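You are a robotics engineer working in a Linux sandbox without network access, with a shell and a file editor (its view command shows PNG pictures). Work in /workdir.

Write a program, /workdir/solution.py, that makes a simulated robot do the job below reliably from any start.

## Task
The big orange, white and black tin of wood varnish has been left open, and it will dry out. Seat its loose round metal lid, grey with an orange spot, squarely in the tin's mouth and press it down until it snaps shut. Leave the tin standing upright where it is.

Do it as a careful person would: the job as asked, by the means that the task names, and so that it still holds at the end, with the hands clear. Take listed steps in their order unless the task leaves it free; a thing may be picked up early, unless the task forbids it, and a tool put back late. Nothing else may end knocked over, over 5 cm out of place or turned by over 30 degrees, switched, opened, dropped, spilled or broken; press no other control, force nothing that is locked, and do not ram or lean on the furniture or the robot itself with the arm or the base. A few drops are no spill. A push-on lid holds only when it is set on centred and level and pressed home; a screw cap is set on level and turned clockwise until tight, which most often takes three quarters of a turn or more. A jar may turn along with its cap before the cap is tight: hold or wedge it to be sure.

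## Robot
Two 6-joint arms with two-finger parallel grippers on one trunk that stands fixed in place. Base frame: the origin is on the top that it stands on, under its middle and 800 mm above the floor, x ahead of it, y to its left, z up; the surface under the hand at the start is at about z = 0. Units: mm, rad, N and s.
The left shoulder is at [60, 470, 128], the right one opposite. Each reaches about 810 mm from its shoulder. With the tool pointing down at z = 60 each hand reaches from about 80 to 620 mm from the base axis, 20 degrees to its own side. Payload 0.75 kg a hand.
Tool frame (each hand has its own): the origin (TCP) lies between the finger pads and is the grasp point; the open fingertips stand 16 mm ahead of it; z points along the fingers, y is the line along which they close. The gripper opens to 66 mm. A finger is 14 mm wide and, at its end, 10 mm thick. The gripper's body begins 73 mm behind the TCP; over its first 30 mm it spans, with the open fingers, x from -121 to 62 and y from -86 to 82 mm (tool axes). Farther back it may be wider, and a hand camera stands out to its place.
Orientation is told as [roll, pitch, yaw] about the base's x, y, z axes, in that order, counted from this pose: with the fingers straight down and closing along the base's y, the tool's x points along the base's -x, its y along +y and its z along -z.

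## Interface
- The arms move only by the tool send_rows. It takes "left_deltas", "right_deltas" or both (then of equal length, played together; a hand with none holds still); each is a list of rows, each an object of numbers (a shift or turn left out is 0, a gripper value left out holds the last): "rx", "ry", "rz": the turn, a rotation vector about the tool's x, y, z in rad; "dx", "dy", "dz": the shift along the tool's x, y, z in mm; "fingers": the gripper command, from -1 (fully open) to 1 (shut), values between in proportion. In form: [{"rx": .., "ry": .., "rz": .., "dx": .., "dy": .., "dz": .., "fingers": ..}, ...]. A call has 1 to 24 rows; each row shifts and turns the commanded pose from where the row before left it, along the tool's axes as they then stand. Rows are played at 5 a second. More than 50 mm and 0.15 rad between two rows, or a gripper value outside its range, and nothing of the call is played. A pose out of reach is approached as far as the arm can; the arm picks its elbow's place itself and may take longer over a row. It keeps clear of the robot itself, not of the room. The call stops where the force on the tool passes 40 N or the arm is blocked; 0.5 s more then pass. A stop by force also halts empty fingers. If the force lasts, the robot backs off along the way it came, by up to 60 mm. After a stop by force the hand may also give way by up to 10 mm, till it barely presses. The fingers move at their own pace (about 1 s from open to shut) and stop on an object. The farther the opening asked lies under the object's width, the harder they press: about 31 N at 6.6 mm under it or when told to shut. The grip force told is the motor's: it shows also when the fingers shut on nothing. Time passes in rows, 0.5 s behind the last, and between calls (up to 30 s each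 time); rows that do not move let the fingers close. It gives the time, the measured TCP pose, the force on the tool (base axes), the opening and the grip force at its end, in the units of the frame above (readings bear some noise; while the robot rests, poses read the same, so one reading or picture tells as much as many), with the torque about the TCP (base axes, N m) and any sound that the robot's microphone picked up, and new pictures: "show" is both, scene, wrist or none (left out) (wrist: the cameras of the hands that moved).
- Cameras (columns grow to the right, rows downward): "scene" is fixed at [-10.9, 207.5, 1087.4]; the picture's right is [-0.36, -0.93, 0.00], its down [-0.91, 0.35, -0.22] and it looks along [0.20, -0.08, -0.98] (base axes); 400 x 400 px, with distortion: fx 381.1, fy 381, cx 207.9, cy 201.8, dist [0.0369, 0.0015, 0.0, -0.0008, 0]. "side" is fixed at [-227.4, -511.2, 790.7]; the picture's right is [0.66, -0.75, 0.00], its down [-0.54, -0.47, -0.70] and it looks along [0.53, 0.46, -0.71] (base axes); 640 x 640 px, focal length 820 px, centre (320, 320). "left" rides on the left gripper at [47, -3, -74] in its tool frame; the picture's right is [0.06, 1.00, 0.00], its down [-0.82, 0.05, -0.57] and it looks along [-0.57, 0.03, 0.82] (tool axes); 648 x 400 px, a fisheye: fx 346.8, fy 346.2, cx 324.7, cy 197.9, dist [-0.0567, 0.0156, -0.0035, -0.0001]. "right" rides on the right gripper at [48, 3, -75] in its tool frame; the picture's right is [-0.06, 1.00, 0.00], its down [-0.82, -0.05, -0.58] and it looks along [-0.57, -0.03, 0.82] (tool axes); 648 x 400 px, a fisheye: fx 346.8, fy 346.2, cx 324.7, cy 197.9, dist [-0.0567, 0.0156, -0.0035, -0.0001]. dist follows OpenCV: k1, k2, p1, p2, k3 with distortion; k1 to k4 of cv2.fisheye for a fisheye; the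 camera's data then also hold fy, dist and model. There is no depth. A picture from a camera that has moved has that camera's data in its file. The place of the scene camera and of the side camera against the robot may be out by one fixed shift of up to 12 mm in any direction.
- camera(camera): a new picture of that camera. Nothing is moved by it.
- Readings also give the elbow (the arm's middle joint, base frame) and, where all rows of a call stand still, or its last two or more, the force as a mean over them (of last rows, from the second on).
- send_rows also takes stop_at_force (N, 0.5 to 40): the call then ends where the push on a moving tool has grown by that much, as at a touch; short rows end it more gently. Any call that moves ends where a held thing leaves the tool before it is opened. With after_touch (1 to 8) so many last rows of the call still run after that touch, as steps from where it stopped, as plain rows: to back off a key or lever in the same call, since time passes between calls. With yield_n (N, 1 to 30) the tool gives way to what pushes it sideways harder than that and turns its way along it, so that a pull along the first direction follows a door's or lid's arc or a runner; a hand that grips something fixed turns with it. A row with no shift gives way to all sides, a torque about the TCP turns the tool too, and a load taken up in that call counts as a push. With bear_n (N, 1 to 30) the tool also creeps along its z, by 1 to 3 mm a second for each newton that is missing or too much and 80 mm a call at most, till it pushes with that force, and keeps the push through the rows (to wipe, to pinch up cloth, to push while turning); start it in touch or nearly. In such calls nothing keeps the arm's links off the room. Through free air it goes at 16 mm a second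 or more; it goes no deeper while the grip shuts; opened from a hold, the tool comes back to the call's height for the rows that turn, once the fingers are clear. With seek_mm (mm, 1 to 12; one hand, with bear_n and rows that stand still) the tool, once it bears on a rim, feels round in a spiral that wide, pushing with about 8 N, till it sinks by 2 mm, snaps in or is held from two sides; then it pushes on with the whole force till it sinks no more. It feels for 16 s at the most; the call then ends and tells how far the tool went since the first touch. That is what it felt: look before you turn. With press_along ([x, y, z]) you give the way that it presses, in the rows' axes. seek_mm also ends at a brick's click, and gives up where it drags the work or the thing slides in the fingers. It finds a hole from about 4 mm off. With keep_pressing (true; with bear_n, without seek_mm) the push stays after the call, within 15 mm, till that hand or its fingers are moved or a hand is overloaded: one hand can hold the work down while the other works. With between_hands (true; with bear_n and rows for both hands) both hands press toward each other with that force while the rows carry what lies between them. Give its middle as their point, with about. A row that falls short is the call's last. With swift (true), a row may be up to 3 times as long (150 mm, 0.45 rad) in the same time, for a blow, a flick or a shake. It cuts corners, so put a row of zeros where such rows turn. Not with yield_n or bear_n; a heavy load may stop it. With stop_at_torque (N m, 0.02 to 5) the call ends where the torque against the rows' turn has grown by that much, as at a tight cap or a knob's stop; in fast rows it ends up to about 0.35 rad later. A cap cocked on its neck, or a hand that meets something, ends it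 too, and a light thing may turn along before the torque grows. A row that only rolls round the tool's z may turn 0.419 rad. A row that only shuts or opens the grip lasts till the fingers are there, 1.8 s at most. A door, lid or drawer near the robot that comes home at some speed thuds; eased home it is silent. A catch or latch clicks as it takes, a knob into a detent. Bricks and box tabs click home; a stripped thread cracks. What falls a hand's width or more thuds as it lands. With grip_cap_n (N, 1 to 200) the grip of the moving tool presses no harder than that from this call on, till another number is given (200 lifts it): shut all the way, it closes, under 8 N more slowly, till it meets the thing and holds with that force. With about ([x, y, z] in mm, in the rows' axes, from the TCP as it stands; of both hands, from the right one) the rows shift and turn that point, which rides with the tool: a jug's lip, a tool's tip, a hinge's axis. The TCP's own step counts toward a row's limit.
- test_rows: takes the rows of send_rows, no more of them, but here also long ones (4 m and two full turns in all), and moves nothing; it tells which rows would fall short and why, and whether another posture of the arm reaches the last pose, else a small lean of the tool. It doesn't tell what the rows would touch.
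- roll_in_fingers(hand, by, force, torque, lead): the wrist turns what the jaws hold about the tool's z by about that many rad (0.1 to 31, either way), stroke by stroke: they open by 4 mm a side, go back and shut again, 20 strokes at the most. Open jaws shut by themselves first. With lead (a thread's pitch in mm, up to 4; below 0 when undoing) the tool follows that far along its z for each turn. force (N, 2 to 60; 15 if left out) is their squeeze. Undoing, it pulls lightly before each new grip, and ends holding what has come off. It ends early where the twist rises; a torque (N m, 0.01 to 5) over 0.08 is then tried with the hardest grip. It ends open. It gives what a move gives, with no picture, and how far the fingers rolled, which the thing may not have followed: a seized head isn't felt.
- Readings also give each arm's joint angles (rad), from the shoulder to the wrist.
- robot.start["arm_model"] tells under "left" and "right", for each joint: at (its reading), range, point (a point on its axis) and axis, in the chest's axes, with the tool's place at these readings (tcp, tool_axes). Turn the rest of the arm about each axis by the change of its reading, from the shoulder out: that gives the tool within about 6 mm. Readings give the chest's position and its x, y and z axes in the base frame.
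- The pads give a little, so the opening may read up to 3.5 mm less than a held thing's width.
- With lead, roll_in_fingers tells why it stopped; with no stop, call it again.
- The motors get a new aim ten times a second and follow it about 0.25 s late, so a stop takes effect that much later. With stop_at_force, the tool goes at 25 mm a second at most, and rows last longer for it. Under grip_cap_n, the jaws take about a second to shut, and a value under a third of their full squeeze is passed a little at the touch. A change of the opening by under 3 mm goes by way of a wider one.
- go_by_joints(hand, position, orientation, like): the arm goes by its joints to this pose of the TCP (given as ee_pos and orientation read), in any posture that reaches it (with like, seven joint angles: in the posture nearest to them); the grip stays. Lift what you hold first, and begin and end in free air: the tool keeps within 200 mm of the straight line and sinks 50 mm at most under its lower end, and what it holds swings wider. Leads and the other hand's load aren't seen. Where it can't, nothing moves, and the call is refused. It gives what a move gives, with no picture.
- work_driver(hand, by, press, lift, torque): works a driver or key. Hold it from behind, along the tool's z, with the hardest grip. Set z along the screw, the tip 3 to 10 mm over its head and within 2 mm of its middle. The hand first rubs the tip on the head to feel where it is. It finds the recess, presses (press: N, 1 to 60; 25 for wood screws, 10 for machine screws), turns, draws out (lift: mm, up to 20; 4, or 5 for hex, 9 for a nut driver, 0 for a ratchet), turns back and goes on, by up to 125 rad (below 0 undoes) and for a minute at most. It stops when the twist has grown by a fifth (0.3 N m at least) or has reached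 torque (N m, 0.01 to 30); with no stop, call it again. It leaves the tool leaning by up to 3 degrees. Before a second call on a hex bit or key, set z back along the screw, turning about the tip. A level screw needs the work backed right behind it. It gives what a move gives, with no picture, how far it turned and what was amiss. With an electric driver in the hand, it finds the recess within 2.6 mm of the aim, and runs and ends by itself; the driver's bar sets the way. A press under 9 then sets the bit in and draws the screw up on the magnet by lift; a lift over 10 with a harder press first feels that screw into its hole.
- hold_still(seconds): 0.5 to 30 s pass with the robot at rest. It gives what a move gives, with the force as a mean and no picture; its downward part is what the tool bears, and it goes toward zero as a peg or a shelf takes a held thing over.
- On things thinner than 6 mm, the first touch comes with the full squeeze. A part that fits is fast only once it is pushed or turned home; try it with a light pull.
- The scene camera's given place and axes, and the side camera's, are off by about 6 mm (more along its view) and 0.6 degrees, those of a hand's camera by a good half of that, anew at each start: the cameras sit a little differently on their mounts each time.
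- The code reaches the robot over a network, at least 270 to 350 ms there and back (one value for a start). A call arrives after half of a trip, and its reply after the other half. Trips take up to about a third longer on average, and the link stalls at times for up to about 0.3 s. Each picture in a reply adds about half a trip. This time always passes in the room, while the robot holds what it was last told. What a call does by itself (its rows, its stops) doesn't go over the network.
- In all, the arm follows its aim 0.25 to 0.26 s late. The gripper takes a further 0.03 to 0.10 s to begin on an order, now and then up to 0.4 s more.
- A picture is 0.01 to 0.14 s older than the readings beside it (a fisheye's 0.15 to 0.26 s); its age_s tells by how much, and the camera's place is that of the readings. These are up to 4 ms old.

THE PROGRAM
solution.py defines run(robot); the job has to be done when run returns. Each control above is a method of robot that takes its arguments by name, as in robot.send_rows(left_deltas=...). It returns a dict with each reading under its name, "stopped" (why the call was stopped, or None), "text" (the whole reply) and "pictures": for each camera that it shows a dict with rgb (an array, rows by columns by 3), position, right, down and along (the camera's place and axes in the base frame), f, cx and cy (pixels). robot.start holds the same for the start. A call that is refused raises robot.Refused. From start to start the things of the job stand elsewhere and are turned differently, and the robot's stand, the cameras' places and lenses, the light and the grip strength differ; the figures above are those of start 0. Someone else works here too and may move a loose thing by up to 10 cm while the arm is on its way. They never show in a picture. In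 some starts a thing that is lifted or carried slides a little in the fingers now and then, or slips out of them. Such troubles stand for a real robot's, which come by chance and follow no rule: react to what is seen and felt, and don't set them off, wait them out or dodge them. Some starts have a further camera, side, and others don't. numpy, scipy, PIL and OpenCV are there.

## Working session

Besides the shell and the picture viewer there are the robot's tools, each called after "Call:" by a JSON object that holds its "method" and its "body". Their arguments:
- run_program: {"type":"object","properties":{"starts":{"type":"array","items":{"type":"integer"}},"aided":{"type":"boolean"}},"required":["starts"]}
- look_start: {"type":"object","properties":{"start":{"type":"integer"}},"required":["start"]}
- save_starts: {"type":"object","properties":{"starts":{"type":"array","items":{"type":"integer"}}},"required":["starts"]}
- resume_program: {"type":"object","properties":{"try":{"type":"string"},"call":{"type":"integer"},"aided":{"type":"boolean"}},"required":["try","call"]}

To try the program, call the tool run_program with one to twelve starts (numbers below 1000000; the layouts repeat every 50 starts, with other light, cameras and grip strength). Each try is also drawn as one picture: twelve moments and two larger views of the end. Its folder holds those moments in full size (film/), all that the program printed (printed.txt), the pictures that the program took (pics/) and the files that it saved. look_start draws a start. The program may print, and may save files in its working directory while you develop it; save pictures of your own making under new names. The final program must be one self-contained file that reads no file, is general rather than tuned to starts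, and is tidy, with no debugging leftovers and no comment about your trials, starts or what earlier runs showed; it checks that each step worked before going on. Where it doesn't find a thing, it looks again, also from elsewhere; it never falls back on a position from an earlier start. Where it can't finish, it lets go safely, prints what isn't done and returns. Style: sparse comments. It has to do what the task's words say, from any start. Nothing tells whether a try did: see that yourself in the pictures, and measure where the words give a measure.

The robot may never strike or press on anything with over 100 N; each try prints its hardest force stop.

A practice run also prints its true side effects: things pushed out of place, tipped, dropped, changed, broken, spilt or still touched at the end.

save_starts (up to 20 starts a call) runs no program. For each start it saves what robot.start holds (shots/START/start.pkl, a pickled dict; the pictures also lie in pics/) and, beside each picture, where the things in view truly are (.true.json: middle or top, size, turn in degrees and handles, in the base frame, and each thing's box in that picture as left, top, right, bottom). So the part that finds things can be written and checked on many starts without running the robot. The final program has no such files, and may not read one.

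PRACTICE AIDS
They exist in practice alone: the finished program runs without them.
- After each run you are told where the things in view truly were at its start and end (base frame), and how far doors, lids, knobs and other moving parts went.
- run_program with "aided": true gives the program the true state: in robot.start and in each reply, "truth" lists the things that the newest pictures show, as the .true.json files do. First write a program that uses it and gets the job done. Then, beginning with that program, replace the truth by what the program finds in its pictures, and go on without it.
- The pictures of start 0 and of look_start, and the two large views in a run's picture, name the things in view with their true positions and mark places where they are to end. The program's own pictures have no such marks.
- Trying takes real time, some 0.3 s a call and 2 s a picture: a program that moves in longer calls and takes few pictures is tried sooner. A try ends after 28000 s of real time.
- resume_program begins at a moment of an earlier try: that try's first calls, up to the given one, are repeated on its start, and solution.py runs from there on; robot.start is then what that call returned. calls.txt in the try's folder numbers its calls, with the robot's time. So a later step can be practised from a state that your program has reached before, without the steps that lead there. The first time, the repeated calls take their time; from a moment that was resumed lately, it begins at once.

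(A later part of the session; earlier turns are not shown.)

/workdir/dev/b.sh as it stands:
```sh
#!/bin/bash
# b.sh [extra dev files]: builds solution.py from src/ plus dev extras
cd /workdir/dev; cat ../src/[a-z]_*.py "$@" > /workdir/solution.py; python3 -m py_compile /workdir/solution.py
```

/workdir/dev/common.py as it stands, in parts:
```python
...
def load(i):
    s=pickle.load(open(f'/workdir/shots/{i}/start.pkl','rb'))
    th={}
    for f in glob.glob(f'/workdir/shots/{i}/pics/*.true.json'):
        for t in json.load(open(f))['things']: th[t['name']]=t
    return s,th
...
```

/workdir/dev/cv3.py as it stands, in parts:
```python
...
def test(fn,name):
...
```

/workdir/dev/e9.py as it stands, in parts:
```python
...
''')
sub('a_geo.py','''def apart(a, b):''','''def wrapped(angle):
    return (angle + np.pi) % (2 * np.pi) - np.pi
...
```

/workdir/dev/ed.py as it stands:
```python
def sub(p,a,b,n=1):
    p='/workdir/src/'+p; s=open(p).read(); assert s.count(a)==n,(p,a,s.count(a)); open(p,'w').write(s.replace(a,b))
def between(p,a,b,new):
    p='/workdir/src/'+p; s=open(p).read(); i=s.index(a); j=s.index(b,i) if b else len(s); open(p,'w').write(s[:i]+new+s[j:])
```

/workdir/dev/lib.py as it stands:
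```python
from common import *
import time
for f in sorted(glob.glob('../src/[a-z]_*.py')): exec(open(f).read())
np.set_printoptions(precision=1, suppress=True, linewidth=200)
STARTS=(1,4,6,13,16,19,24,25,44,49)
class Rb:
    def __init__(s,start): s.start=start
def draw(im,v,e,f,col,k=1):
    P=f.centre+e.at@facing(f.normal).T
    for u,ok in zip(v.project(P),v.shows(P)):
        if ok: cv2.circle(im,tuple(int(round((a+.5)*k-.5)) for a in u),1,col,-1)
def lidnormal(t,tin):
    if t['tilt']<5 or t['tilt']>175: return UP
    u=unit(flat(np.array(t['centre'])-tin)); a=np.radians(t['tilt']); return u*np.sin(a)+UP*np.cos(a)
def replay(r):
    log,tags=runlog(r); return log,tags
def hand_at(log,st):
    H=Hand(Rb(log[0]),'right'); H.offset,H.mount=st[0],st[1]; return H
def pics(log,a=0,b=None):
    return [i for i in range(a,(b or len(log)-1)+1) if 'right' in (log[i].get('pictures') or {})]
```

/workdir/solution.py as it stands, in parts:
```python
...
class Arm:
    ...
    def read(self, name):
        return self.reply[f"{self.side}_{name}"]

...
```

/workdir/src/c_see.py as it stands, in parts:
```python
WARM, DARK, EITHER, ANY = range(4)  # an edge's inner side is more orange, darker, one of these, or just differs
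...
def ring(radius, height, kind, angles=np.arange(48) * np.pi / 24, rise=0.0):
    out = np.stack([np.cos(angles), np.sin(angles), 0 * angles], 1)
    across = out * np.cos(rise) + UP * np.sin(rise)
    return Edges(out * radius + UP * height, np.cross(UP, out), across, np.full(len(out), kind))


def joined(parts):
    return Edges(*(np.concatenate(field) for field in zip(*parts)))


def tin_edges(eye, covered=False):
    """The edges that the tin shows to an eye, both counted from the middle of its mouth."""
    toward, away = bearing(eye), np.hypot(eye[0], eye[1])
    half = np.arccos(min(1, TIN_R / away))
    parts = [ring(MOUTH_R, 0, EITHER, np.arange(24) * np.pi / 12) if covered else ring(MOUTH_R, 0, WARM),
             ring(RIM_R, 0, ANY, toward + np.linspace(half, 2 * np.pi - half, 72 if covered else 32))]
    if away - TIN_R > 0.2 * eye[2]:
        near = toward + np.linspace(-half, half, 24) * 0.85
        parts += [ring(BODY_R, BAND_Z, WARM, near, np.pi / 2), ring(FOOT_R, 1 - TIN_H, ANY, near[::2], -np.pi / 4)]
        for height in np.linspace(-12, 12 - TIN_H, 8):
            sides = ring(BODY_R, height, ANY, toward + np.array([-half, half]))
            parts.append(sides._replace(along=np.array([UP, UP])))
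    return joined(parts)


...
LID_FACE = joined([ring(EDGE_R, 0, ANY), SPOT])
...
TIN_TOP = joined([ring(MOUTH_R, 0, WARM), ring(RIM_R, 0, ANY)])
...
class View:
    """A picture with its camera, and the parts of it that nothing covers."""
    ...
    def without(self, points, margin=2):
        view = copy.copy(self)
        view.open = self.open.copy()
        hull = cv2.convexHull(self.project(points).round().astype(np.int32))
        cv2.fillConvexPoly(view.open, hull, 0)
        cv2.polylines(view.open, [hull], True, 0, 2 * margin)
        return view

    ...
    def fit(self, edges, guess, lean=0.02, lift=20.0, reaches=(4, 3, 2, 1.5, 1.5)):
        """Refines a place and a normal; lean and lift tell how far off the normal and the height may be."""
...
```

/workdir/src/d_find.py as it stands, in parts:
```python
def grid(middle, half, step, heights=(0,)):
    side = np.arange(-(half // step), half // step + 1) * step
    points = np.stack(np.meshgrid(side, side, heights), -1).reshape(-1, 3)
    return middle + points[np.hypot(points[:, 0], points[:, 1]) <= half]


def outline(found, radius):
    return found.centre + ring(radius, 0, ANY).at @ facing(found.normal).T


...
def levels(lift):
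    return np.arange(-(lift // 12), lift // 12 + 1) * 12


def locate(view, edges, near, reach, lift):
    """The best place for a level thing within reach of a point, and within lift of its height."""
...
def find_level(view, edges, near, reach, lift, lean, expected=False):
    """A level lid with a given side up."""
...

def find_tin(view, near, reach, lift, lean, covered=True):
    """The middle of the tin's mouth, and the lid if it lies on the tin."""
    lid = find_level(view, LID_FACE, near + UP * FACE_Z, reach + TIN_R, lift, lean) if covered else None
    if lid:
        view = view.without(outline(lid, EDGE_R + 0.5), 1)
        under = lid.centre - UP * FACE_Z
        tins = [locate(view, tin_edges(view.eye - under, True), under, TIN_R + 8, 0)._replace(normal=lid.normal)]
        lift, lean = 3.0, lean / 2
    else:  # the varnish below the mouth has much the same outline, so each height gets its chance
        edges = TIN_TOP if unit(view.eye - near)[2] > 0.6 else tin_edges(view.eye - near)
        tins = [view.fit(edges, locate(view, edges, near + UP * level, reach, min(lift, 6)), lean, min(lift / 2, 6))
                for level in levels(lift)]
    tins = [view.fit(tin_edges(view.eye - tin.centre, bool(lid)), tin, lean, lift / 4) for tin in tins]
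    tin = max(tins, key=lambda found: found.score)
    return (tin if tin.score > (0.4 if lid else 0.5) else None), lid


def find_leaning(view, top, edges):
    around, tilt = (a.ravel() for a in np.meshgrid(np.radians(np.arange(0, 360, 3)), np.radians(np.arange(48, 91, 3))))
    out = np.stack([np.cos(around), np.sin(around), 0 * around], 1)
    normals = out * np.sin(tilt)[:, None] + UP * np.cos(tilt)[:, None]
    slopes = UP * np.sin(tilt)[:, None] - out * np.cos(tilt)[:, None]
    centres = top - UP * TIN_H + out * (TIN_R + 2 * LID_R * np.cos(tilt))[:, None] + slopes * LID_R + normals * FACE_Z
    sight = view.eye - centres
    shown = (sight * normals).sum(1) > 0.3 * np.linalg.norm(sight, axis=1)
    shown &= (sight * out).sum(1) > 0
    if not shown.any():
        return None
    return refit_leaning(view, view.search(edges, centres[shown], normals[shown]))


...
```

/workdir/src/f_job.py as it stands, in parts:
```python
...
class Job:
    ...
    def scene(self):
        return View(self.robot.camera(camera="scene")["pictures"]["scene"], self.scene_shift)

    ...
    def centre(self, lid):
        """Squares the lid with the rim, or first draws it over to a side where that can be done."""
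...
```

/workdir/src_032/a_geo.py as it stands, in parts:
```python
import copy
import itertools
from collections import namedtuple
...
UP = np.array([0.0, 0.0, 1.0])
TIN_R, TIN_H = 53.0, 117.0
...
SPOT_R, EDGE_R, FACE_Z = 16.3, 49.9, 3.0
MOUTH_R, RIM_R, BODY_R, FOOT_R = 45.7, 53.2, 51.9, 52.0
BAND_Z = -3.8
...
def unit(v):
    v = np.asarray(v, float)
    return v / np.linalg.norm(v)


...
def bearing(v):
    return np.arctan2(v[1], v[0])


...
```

View /workdir/v.png

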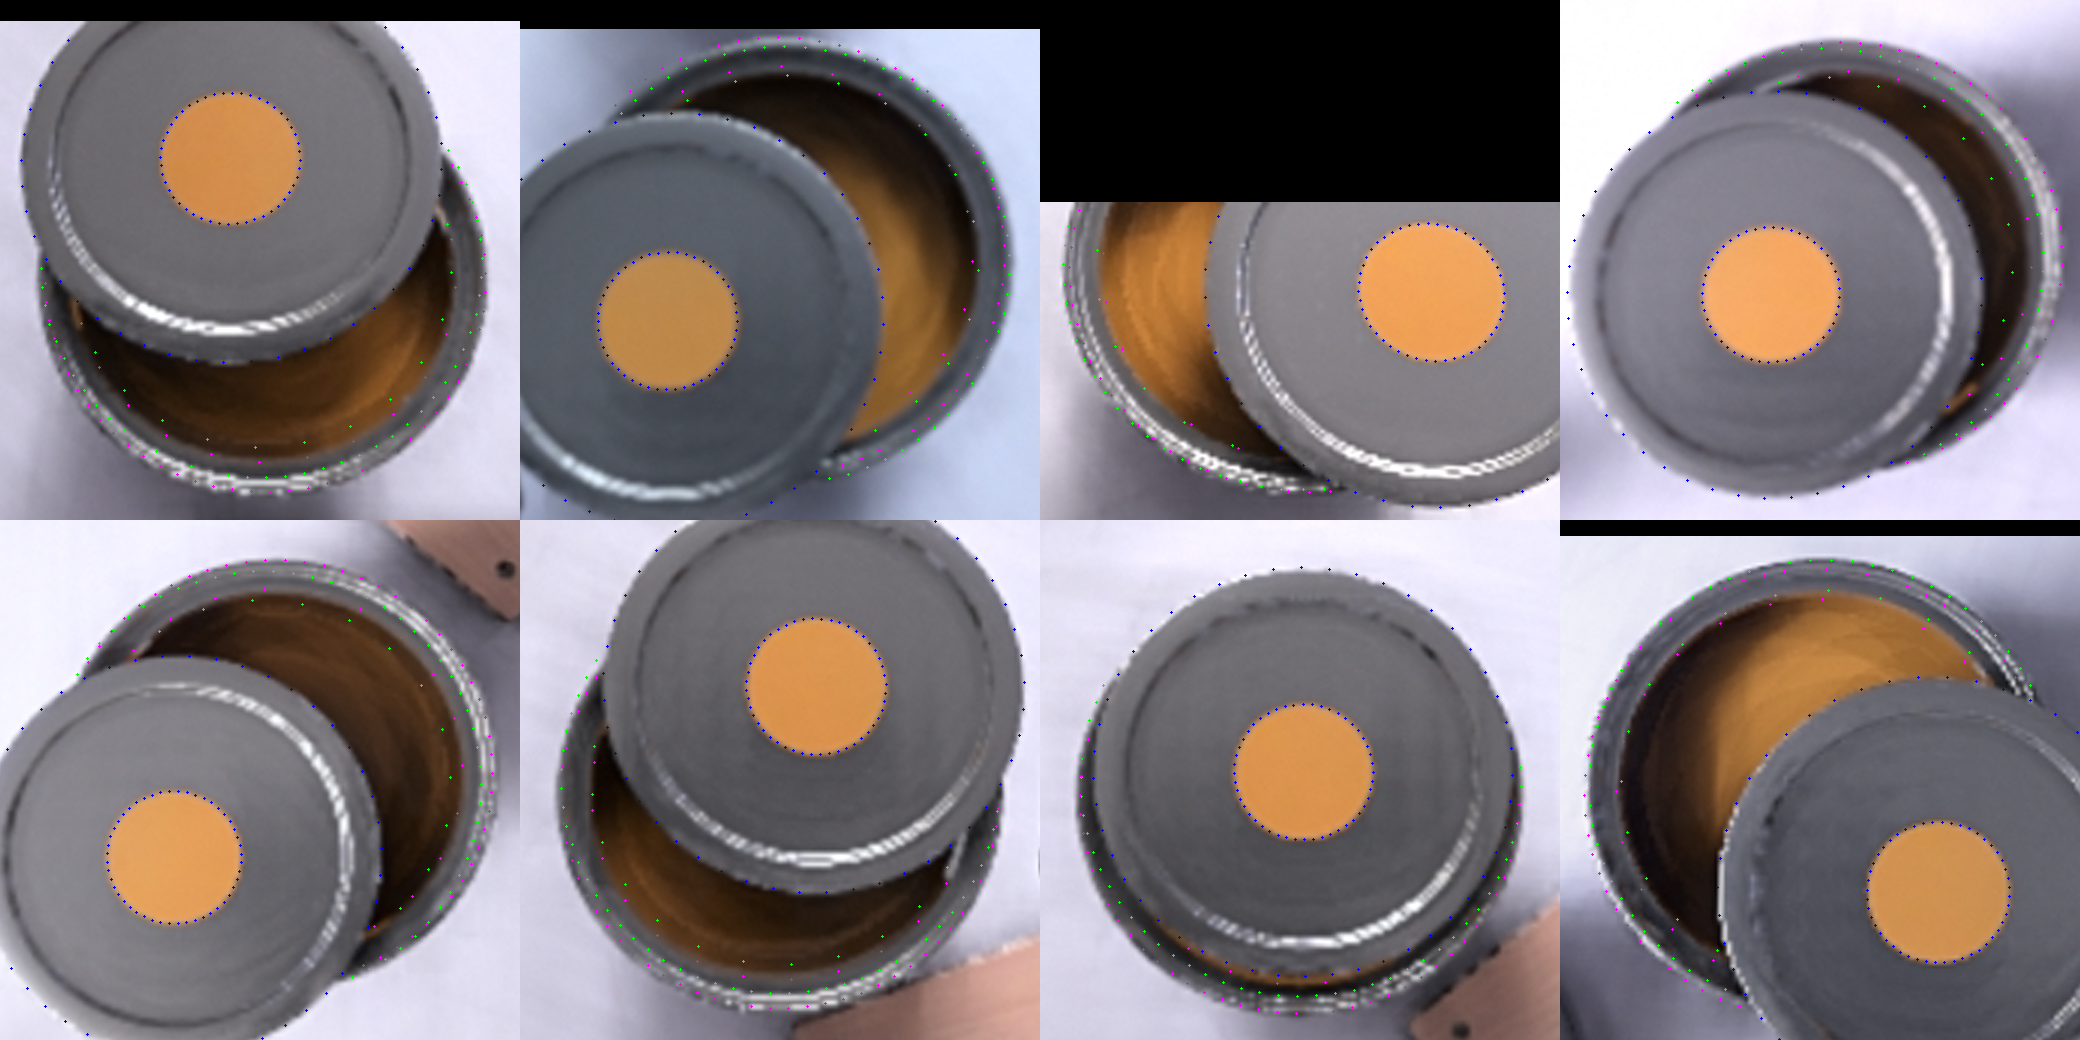

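```bash
cd /workdir/dev && cat > cv5.py <<'EOF'
from cv3 import *
import cv3,sys
def mk(nm,no,kind=EITHER):
    def tin_edges(eye, covered=False):
        toward, away = bearing(eye), np.hypot(eye[0], eye[1])
        half = np.arccos(min(1, TIN_R / away))
        parts = [ring(MOUTH_R, 0, kind, np.arange(nm) * 2*np.pi / nm),
                 ring(RIM_R, 0, ANY, toward + np.linspace(half, 2 * np.pi - half, no))]
        if away - TIN_R > 0.2 * eye[2]:
            near = toward + np.linspace(-half, half, 24) * 0.85
            parts += [ring(BODY_R, BAND_Z, WARM, near, np.pi / 2), ring(FOOT_R, 1 - TIN_H, ANY, near[::2], -np.pi / 4)]
            for height in np.linspace(-12, 12 - TIN_H, 8):
                sides = ring(BODY_R, height, ANY, toward + np.array([-half, half]))
                parts.append(sides._replace(along=np.array([UP, UP])))
        return joined(parts)
    return tin_edges
for nm,no in eval(sys.argv[1]):
    cv3.tin_edges=mk(nm,no); test(multi,'m%d o%d'%(nm,no))
EOF
(python3 cv5.py "[(48,72),(48,32)]" > /tmp/o1 &  python3 cv5.py "[(72,72),(72,48)]" > /tmp/o2; wait); cat /tmp/o1 /tmp/o2
```

```text
m48 o72 over 297 none 1 err [0.7 1.2 1.7] n>2.5 1 score [58. 77. 84. 91.]
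    ['03163:45 off30 e3 s0.91', '03194:4 off8 enan s0.00']
m48 o72 obl 30 none 0 err [2.8 5.1 7.5] n>2.5 20 score [57. 57. 68. 81.]
    ['027106:5 off50 e4 s0.77', '029149:5 off45 e5 s0.79', '03172:5 off28 e5 s0.57', '03172:7 off28 e10 s0.81', '03194:5 off8 e4 s0.57', '03199:5 off45 e5 s0.75']
   time 56
m48 o32 over 297 none 1 err [0.7 1.2 1.7] n>2.5 0 score [42. 58. 66. 78.]
    ['03194:4 off8 enan s0.00']
m48 o32 obl 30 none 0 err [2.7 5.2 7.5] n>2.5 21 score [60. 62. 66. 75.]
    ['027106:5 off50 e4 s0.72', '029149:5 off45 e5 s0.73', '03172:5 off28 e5 s0.75', '03172:7 off28 e10 s0.64', '03194:5 off8 e5 s0.60', '03199:5 off45 e5 s0.73']
   time 44
m72 o72 over 297 none 1 err [0.7 1.2 1.7] n>2.5 0 score [55. 69. 81. 90.]
    ['03194:4 off8 enan s0.00']
m72 o72 obl 30 none 0 err [2.8 5.1 8.2] n>2.5 21 score [53. 58. 68. 81.]
    ['027106:5 off50 e4 s0.80', '029149:5 off45 e5 s0.80', '03172:5 off28 e6 s0.62', '03172:7 off28 e11 s0.78', '03194:5 off8 e5 s0.53', '03199:5 off45 e5 s0.77']
   time 59
m72 o48 over 297 none 1 err [0.7 1.2 1.7] n>2.5 0 score [43. 56. 66. 77.]
    ['03194:4 off8 enan s0.00']
m72 o48 obl 30 none 0 err [2.9 5.4 8.3] n>2.5 23 score [52. 59. 70. 81.]
    ['027106:5 off50 e4 s0.74', '029149:5 off45 e5 s0.79', '03172:5 off28 e6 s0.71', '03172:7 off28 e11 s0.70', '03194:5 off8 e5 s0.52', '03199:5 off45 e5 s0.76']
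   time 54
```

```bash
cd /workdir/dev && cat > e1.py <<'EOF'
from ed import *
sub('c_see','''    parts = [ring(MOUTH_R, 0, EITHER, np.arange(24) * np.pi / 12) if covered else ring(MOUTH_R, 0, WARM),
''','''    parts = [ring(MOUTH_R, 0, EITHER if covered else WARM),
''')
between('d_find','def find_tin(','def find_leaning(','''def fit_under(view, lid, lean):
    """Guesses at the tin under a lid. Little of it shows, so its best few places are all tried."""
    view, under = view.without(outline(lid, EDGE_R + 0.5), 1), lid.centre - UP * FACE_Z
    places = grid(under, TIN_R + 8, 2.5)
    scores = view.scores(tin_edges(view.eye - under, True), places, np.eye(3), 2)
    for _ in range(3):
        place = places[scores.argmax()]
        scores[np.linalg.norm(places - place, axis=1) < 8] = -np.inf
        yield view.fit(tin_edges(view.eye - place, True), lid._replace(centre=place), lean / 2, 0.75, (2.5, 2, 1.5, 1.5))


def fit_open(view, near, reach, lift, lean):
    """Guesses at the open tin. The varnish below its mouth has much the same outline, so each height is tried."""
    edges = TIN_TOP if unit(view.eye - near)[2] > 0.6 else tin_edges(view.eye - near)
    for level in levels(lift):
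        rough = view.fit(edges, locate(view, edges, near + UP * level, reach, min(lift, 6)), lean, min(lift / 2, 6))
        yield view.fit(tin_edges(view.eye - rough.centre), rough, lean, lift / 4)


def find_tin(view, near, reach, lift, lean, covered=True):
    """The middle of the tin's mouth, and the lid if it lies on the tin."""
    lid = find_level(view, LID_FACE, near + UP * FACE_Z, reach + TIN_R, lift, lean) if covered else None
    guesses = fit_under(view, lid, lean) if lid else fit_open(view, near, reach, lift, lean)
    tin = max(guesses, key=lambda found: found.score)
    return (tin if tin.score > 0.5 else None), lid


''')
EOF
cat ed.py; python3 e1.py; grep -n "def find_leaning" -A2 ../src/d_find.py; ls *.py | head -100 | tr '\n' ' '
```

```text
def sub(p,a,b,n=1):
    p='/workdir/src/'+p; s=open(p).read(); assert s.count(a)==n,(p,a,s.count(a)); open(p,'w').write(s.replace(a,b))
def between(p,a,b,new):
    p='/workdir/src/'+p; s=open(p).read(); i=s.index(a); j=s.index(b,i) if b else len(s); open(p,'w').write(s[:i]+new+s[j:])
74:def find_leaning(view, top, edges):
75-    around, tilt = (a.ravel() for a in np.meshgrid(np.radians(np.arange(0, 360, 3)), np.radians(np.arange(48, 91, 3))))
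76-    out = np.stack([np.cos(around), np.sin(around), 0 * around], 1)
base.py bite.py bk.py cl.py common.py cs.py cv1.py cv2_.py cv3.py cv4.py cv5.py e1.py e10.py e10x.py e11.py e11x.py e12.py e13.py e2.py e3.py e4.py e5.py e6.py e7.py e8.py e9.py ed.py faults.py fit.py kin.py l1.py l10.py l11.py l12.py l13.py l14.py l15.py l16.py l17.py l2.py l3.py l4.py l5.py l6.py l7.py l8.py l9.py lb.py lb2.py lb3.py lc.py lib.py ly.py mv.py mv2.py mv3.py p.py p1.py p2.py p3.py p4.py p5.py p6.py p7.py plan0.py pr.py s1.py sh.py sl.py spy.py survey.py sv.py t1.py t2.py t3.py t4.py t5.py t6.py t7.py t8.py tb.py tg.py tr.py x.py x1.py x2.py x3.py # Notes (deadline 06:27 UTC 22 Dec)
  File "/workdir/dev/e1.py", line 2, in <module>
    sub('c_see','''    parts = [ring(MOUTH_R, 0, EITHER, np.arange(24) * np.pi / 12) if covered else ring(MOUTH_R, 0, WARM),
    ~~~^^^^^^^^^^^^^^^^^^^^^^^^^^^^^^^^^^^^^^^^^^^^^^^^^^^^^^^^^^^^^^^^^^^^^^^^^^^^^^^^^^^^^^^^^^^^^^^^^^^^^^^^^^^^^^^^^^^^^
    ''','''    parts = [ring(MOUTH_R, 0, EITHER if covered else WARM),
    ^^^^^^^^^^^^^^^^^^^^^^^^^^^^^^^^^^^^^^^^^^^^^^^^^^^^^^^^^^^^^^^^^^
    ''')
    ^^^^
  File "/workdir/dev/ed.py", line 2, in sub
    p='/workdir/src/'+p; s=open(p).read(); assert s.count(a)==n,(p,a,s.count(a)); open(p,'w').write(s.replace(a,b))
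                           ~~~~^^^
FileNotFoundError: [Errno 2] No such file or directory: '/workdir/src/c_see'
```

```bash
cd /workdir/dev && sed -i "s/sub('c_see'/sub('c_see.py'/; s/between('d_find'/between('d_find.py'/" e1.py && python3 e1.py && cat > sc1.py <<'EOF'
from lib import *
import pickle,json
res=[]
for s in (6,8,22,44,49,56,58,0,1,2):
    st=pickle.load(open('../shots/%d/start.pkl'%s,'rb'))
    f=glob.glob('../shots/%d/**/*scene.true.json'%s,recursive=True)[0]
    T=json.load(open(f)); T=T if isinstance(T,list) else list(T.values())[-1]
    th={x['name']:x for x in T}
    v=View(st['pictures']['scene']); mid=np.array([250,-100,TIN_H]); t=time.time()
    a=find_tin(v,mid,400,1,0.01,False)[0]; b,l=find_tin(v,mid,400,1,0.01)
    tr=np.array(th['wood varnish tin']['centre'])[:2] if 'wood varnish tin' in th else np.zeros(2)
    print(s,a and ((a.centre[:2]-tr),round(a.score,2)), b and ((b.centre[:2]-tr),round(b.score,2)), bool(l), round(time.time()-t,1))
EOF
python3 sc1.py
```

```text
6 None (array([ 5.2, -3.3]), np.float64(0.88)) True 2.0
8 None (array([ -1.7, -13.4]), np.float64(0.67)) True 2.2
22 (array([ 8.1, 12.6]), np.float64(0.54)) (array([ 7.5, 12.4]), np.float64(0.76)) True 2.0
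44 None (array([-13.7,  -2.7]), np.float64(0.7)) True 1.9
49 None (array([-1.4,  6.8]), np.float64(0.63)) True 1.7
56 None (array([-0.6, -8.2]), np.float64(0.94)) True 1.8
58 None (array([-3.2,  8.2]), np.float64(0.79)) True 1.6
0 (array([2.9, 8.3]), np.float64(0.73)) None True 1.7
1 (array([ 9. , -2.7]), np.float64(0.67)) (array([ 9. , -2.7]), np.float64(0.67)) False 2.2
2 (array([13.4, -0.5]), np.float64(0.67)) (array([13.4, -0.5]), np.float64(0.67)) False 2.8
```

```bash
cd /workdir/dev && ./b.sh && cd .. && awk 'length>120{print FILENAME": "FNR": "length}' solution.py; python3 - <<'EOF'
import ast,re,collections
s=open('/workdir/solution.py').read(); t=ast.parse(s)
words=collections.Counter(re.findall(r'[A-Za-z_]\w*',s))
print([w for w,n in words.items() if n==1 and any(isinstance(x,(ast.FunctionDef,ast.ClassDef)) and x.name==w or isinstance(x,ast.Name) and x.id==w and isinstance(x.ctx,ast.Store) or isinstance(x,ast.Attribute) and x.attr==w and isinstance(x.ctx,ast.Store) or isinstance(x,ast.arg) and x.arg==w for x in ast.walk(t))])
EOF
python3 -m pyflakes solution.py 2>&1 | head; wc -l solution.py; grep -n "#" solution.py; cat dev/spy.py; (cd dev; timeout 500 python3 cv2_.py)
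```

```text
solution.py: 483: 121
[]
python3.13: No module named pyflakes
1225 solution.py
19:POST_R, POST_SLANT = 55.0, 0.33  # the camera post between the arms leans back
116:        self.offset = np.zeros(6)  # the true joint angles less those read
264:WARM, DARK, EITHER, ANY = range(4)  # an edge's inner side is more orange, darker, one of these, or just differs
308:LEANING_BACK = ring(EDGE_R, -2, ANY)  # upright, it mirrors the room
462:    return lid.score > (0.45 if expected else 0.55 if even else 0.7)  # the tin's shadow swallows part of its edge
470:    if edges is LID_FACE and is_on_tin(lid):  # there its edge is easily taken for the tin's
732:    BITE = 22.0  # how far the fingers reach in over the lid's edge
745:        self.nudged = 0  # how far the hand may have moved the tin since the last look
1081:            arm.grip(0)  # the lower finger met the rim
1113:            start, end = p + (out - UP / 6) * clear, p - (out - UP / 6) * 4  # rising, so as not to press the lid yet


import pickle, time, traceback
np.set_printoptions(precision=1, suppress=True, linewidth=200)
class Spy:
    def __init__(s,r): s.r=r; s.start=r.start; s.Refused=r.Refused; s.log=[r.start]; s.tags=[]; s.lines=[]
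    def __getattr__(s,n):
        def f(*a,**k):
            rep=getattr(s.r,n)(*a,**k); s.log.append(rep)
            if rep.get('stopped'): print('STOP',len(s.log)-1,rep['stopped'][:100]); s.lines.append('STOP %d %s'%(len(s.log)-1,rep['stopped'][:100]))
            if rep.get('heard'): s.lines.append('HEARD %d %s'%(len(s.log)-1,rep['heard']))
            return rep
        return f
    def thing(s,name):
        for rep in s.log[::-1]:
            for t in (rep.get('truth') or []):
                if t['name']==name: return t
def _wrap(name):
    f=getattr(Job,name)
    def g(self,*a,**k):
        b=self.robot; n0=len(b.log); r=None
        st=(self.arm.offset.copy(),self.arm.mount.copy(),self.tin,self.scene_shift.copy())
        try:
            r=f(self,*a,**k); return r
        finally:
            b.tags.append((name,n0,len(b.log)-1,st)); m=''
            T,L=b.thing('wood varnish tin'),b.thing('lid')
            if name=='prepare': m='off %s'%np.degrees(self.arm.offset)
            if name=='survey' and r:
                m='%s %s t%.0f home %s'%('F' if r.edges is LID_FACE else 'B',r.centre-flat(self.tin),np.degrees(np.arccos(r.normal[2])),(self.tin-self.home)[:2])
                if T and L: m+=' | %s t%d'%(np.array(L['centre'])-flat(T['centre']),L['tilt'])
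            if name=='look_close' and r: m='fix %s %.2f'%(r.centre-a[0].centre,r.score)
            if name in('raise_flat','take_leaning'): m='open %.1f'%self.arm.read('opening')
            b.lines.append('%s %d %s'%(name,len(b.log)-1,m))
    setattr(Job,name,g)
for _n in ('prepare','survey','look_close','drag','raise_flat','take_leaning','lay','centre','press','put_back'): _wrap(_n)
_run=run
def run(robot):
    b=Spy(robot)
    try: _run(b)
    except Exception: traceback.print_exc(limit=-4); print(traceback.format_exc(limit=-4))
    open('stages.txt','w').write('\n'.join(b.lines)+'\n'); print(' '.join(t[0][:4] for t in b.tags if t[0] not in('survey','look_close','prepare')))
    pickle.dump((b.log,b.tags),open('log.pkl','wb'))
base over 297 none 1 err [0.7 1.2 1.7] n>2.5 1 score [58. 77. 84. 91.]
    ['03163:45 off30 e3 s0.91', '03194:4 off8 enan s0.00']
base obl 30 none 0 err [2.8 5.1 7.5] n>2.5 20 score [57. 57. 68. 81.]
    ['027106:5 off50 e4 s0.77', '029149:5 off45 e5 s0.79', '03172:5 off28 e5 s0.57', '03172:7 off28 e10 s0.81', '03194:5 off8 e4 s0.57', '03199:5 off45 e5 s0.75']
167.65356874465942
```

```bash
cd /workdir/dev && cat > e1.py <<'EOF'
from ed import *
sub('a_geo.py','import copy\n','''"""Shuts an open tin of varnish with its push-on lid.

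The lid is wider than the gripper opens, so it is gripped by its edge: a leaning lid as it stands, a flat one after
it has been swung up against the tin. It is laid on the rim, squared with the open fingers and pressed home.
Each step is chosen from a fresh look, which also checks the step before.
"""
import copy
''')
sub('d_find.py','''        yield view.fit(tin_edges(view.eye - place, True), lid._replace(centre=place), lean / 2, 0.75, (2.5, 2, 1.5, 1.5))
''','''        edges = tin_edges(view.eye - place, True)
        yield view.fit(edges, lid._replace(centre=place), lean / 2, 0.75, (2.5, 2, 1.5, 1.5))
''')
EOF
python3 e1.py && ./b.sh && cd .. && awk 'length>120{print FILENAME": "FNR": "length}' solution.py; tail -5 solution.py; cp -r src src_035
```

```text
            print(f"Not done: the tin stands about {astray:.0f} mm from where it stood.")


def run(robot):
    Job(robot).do()
```

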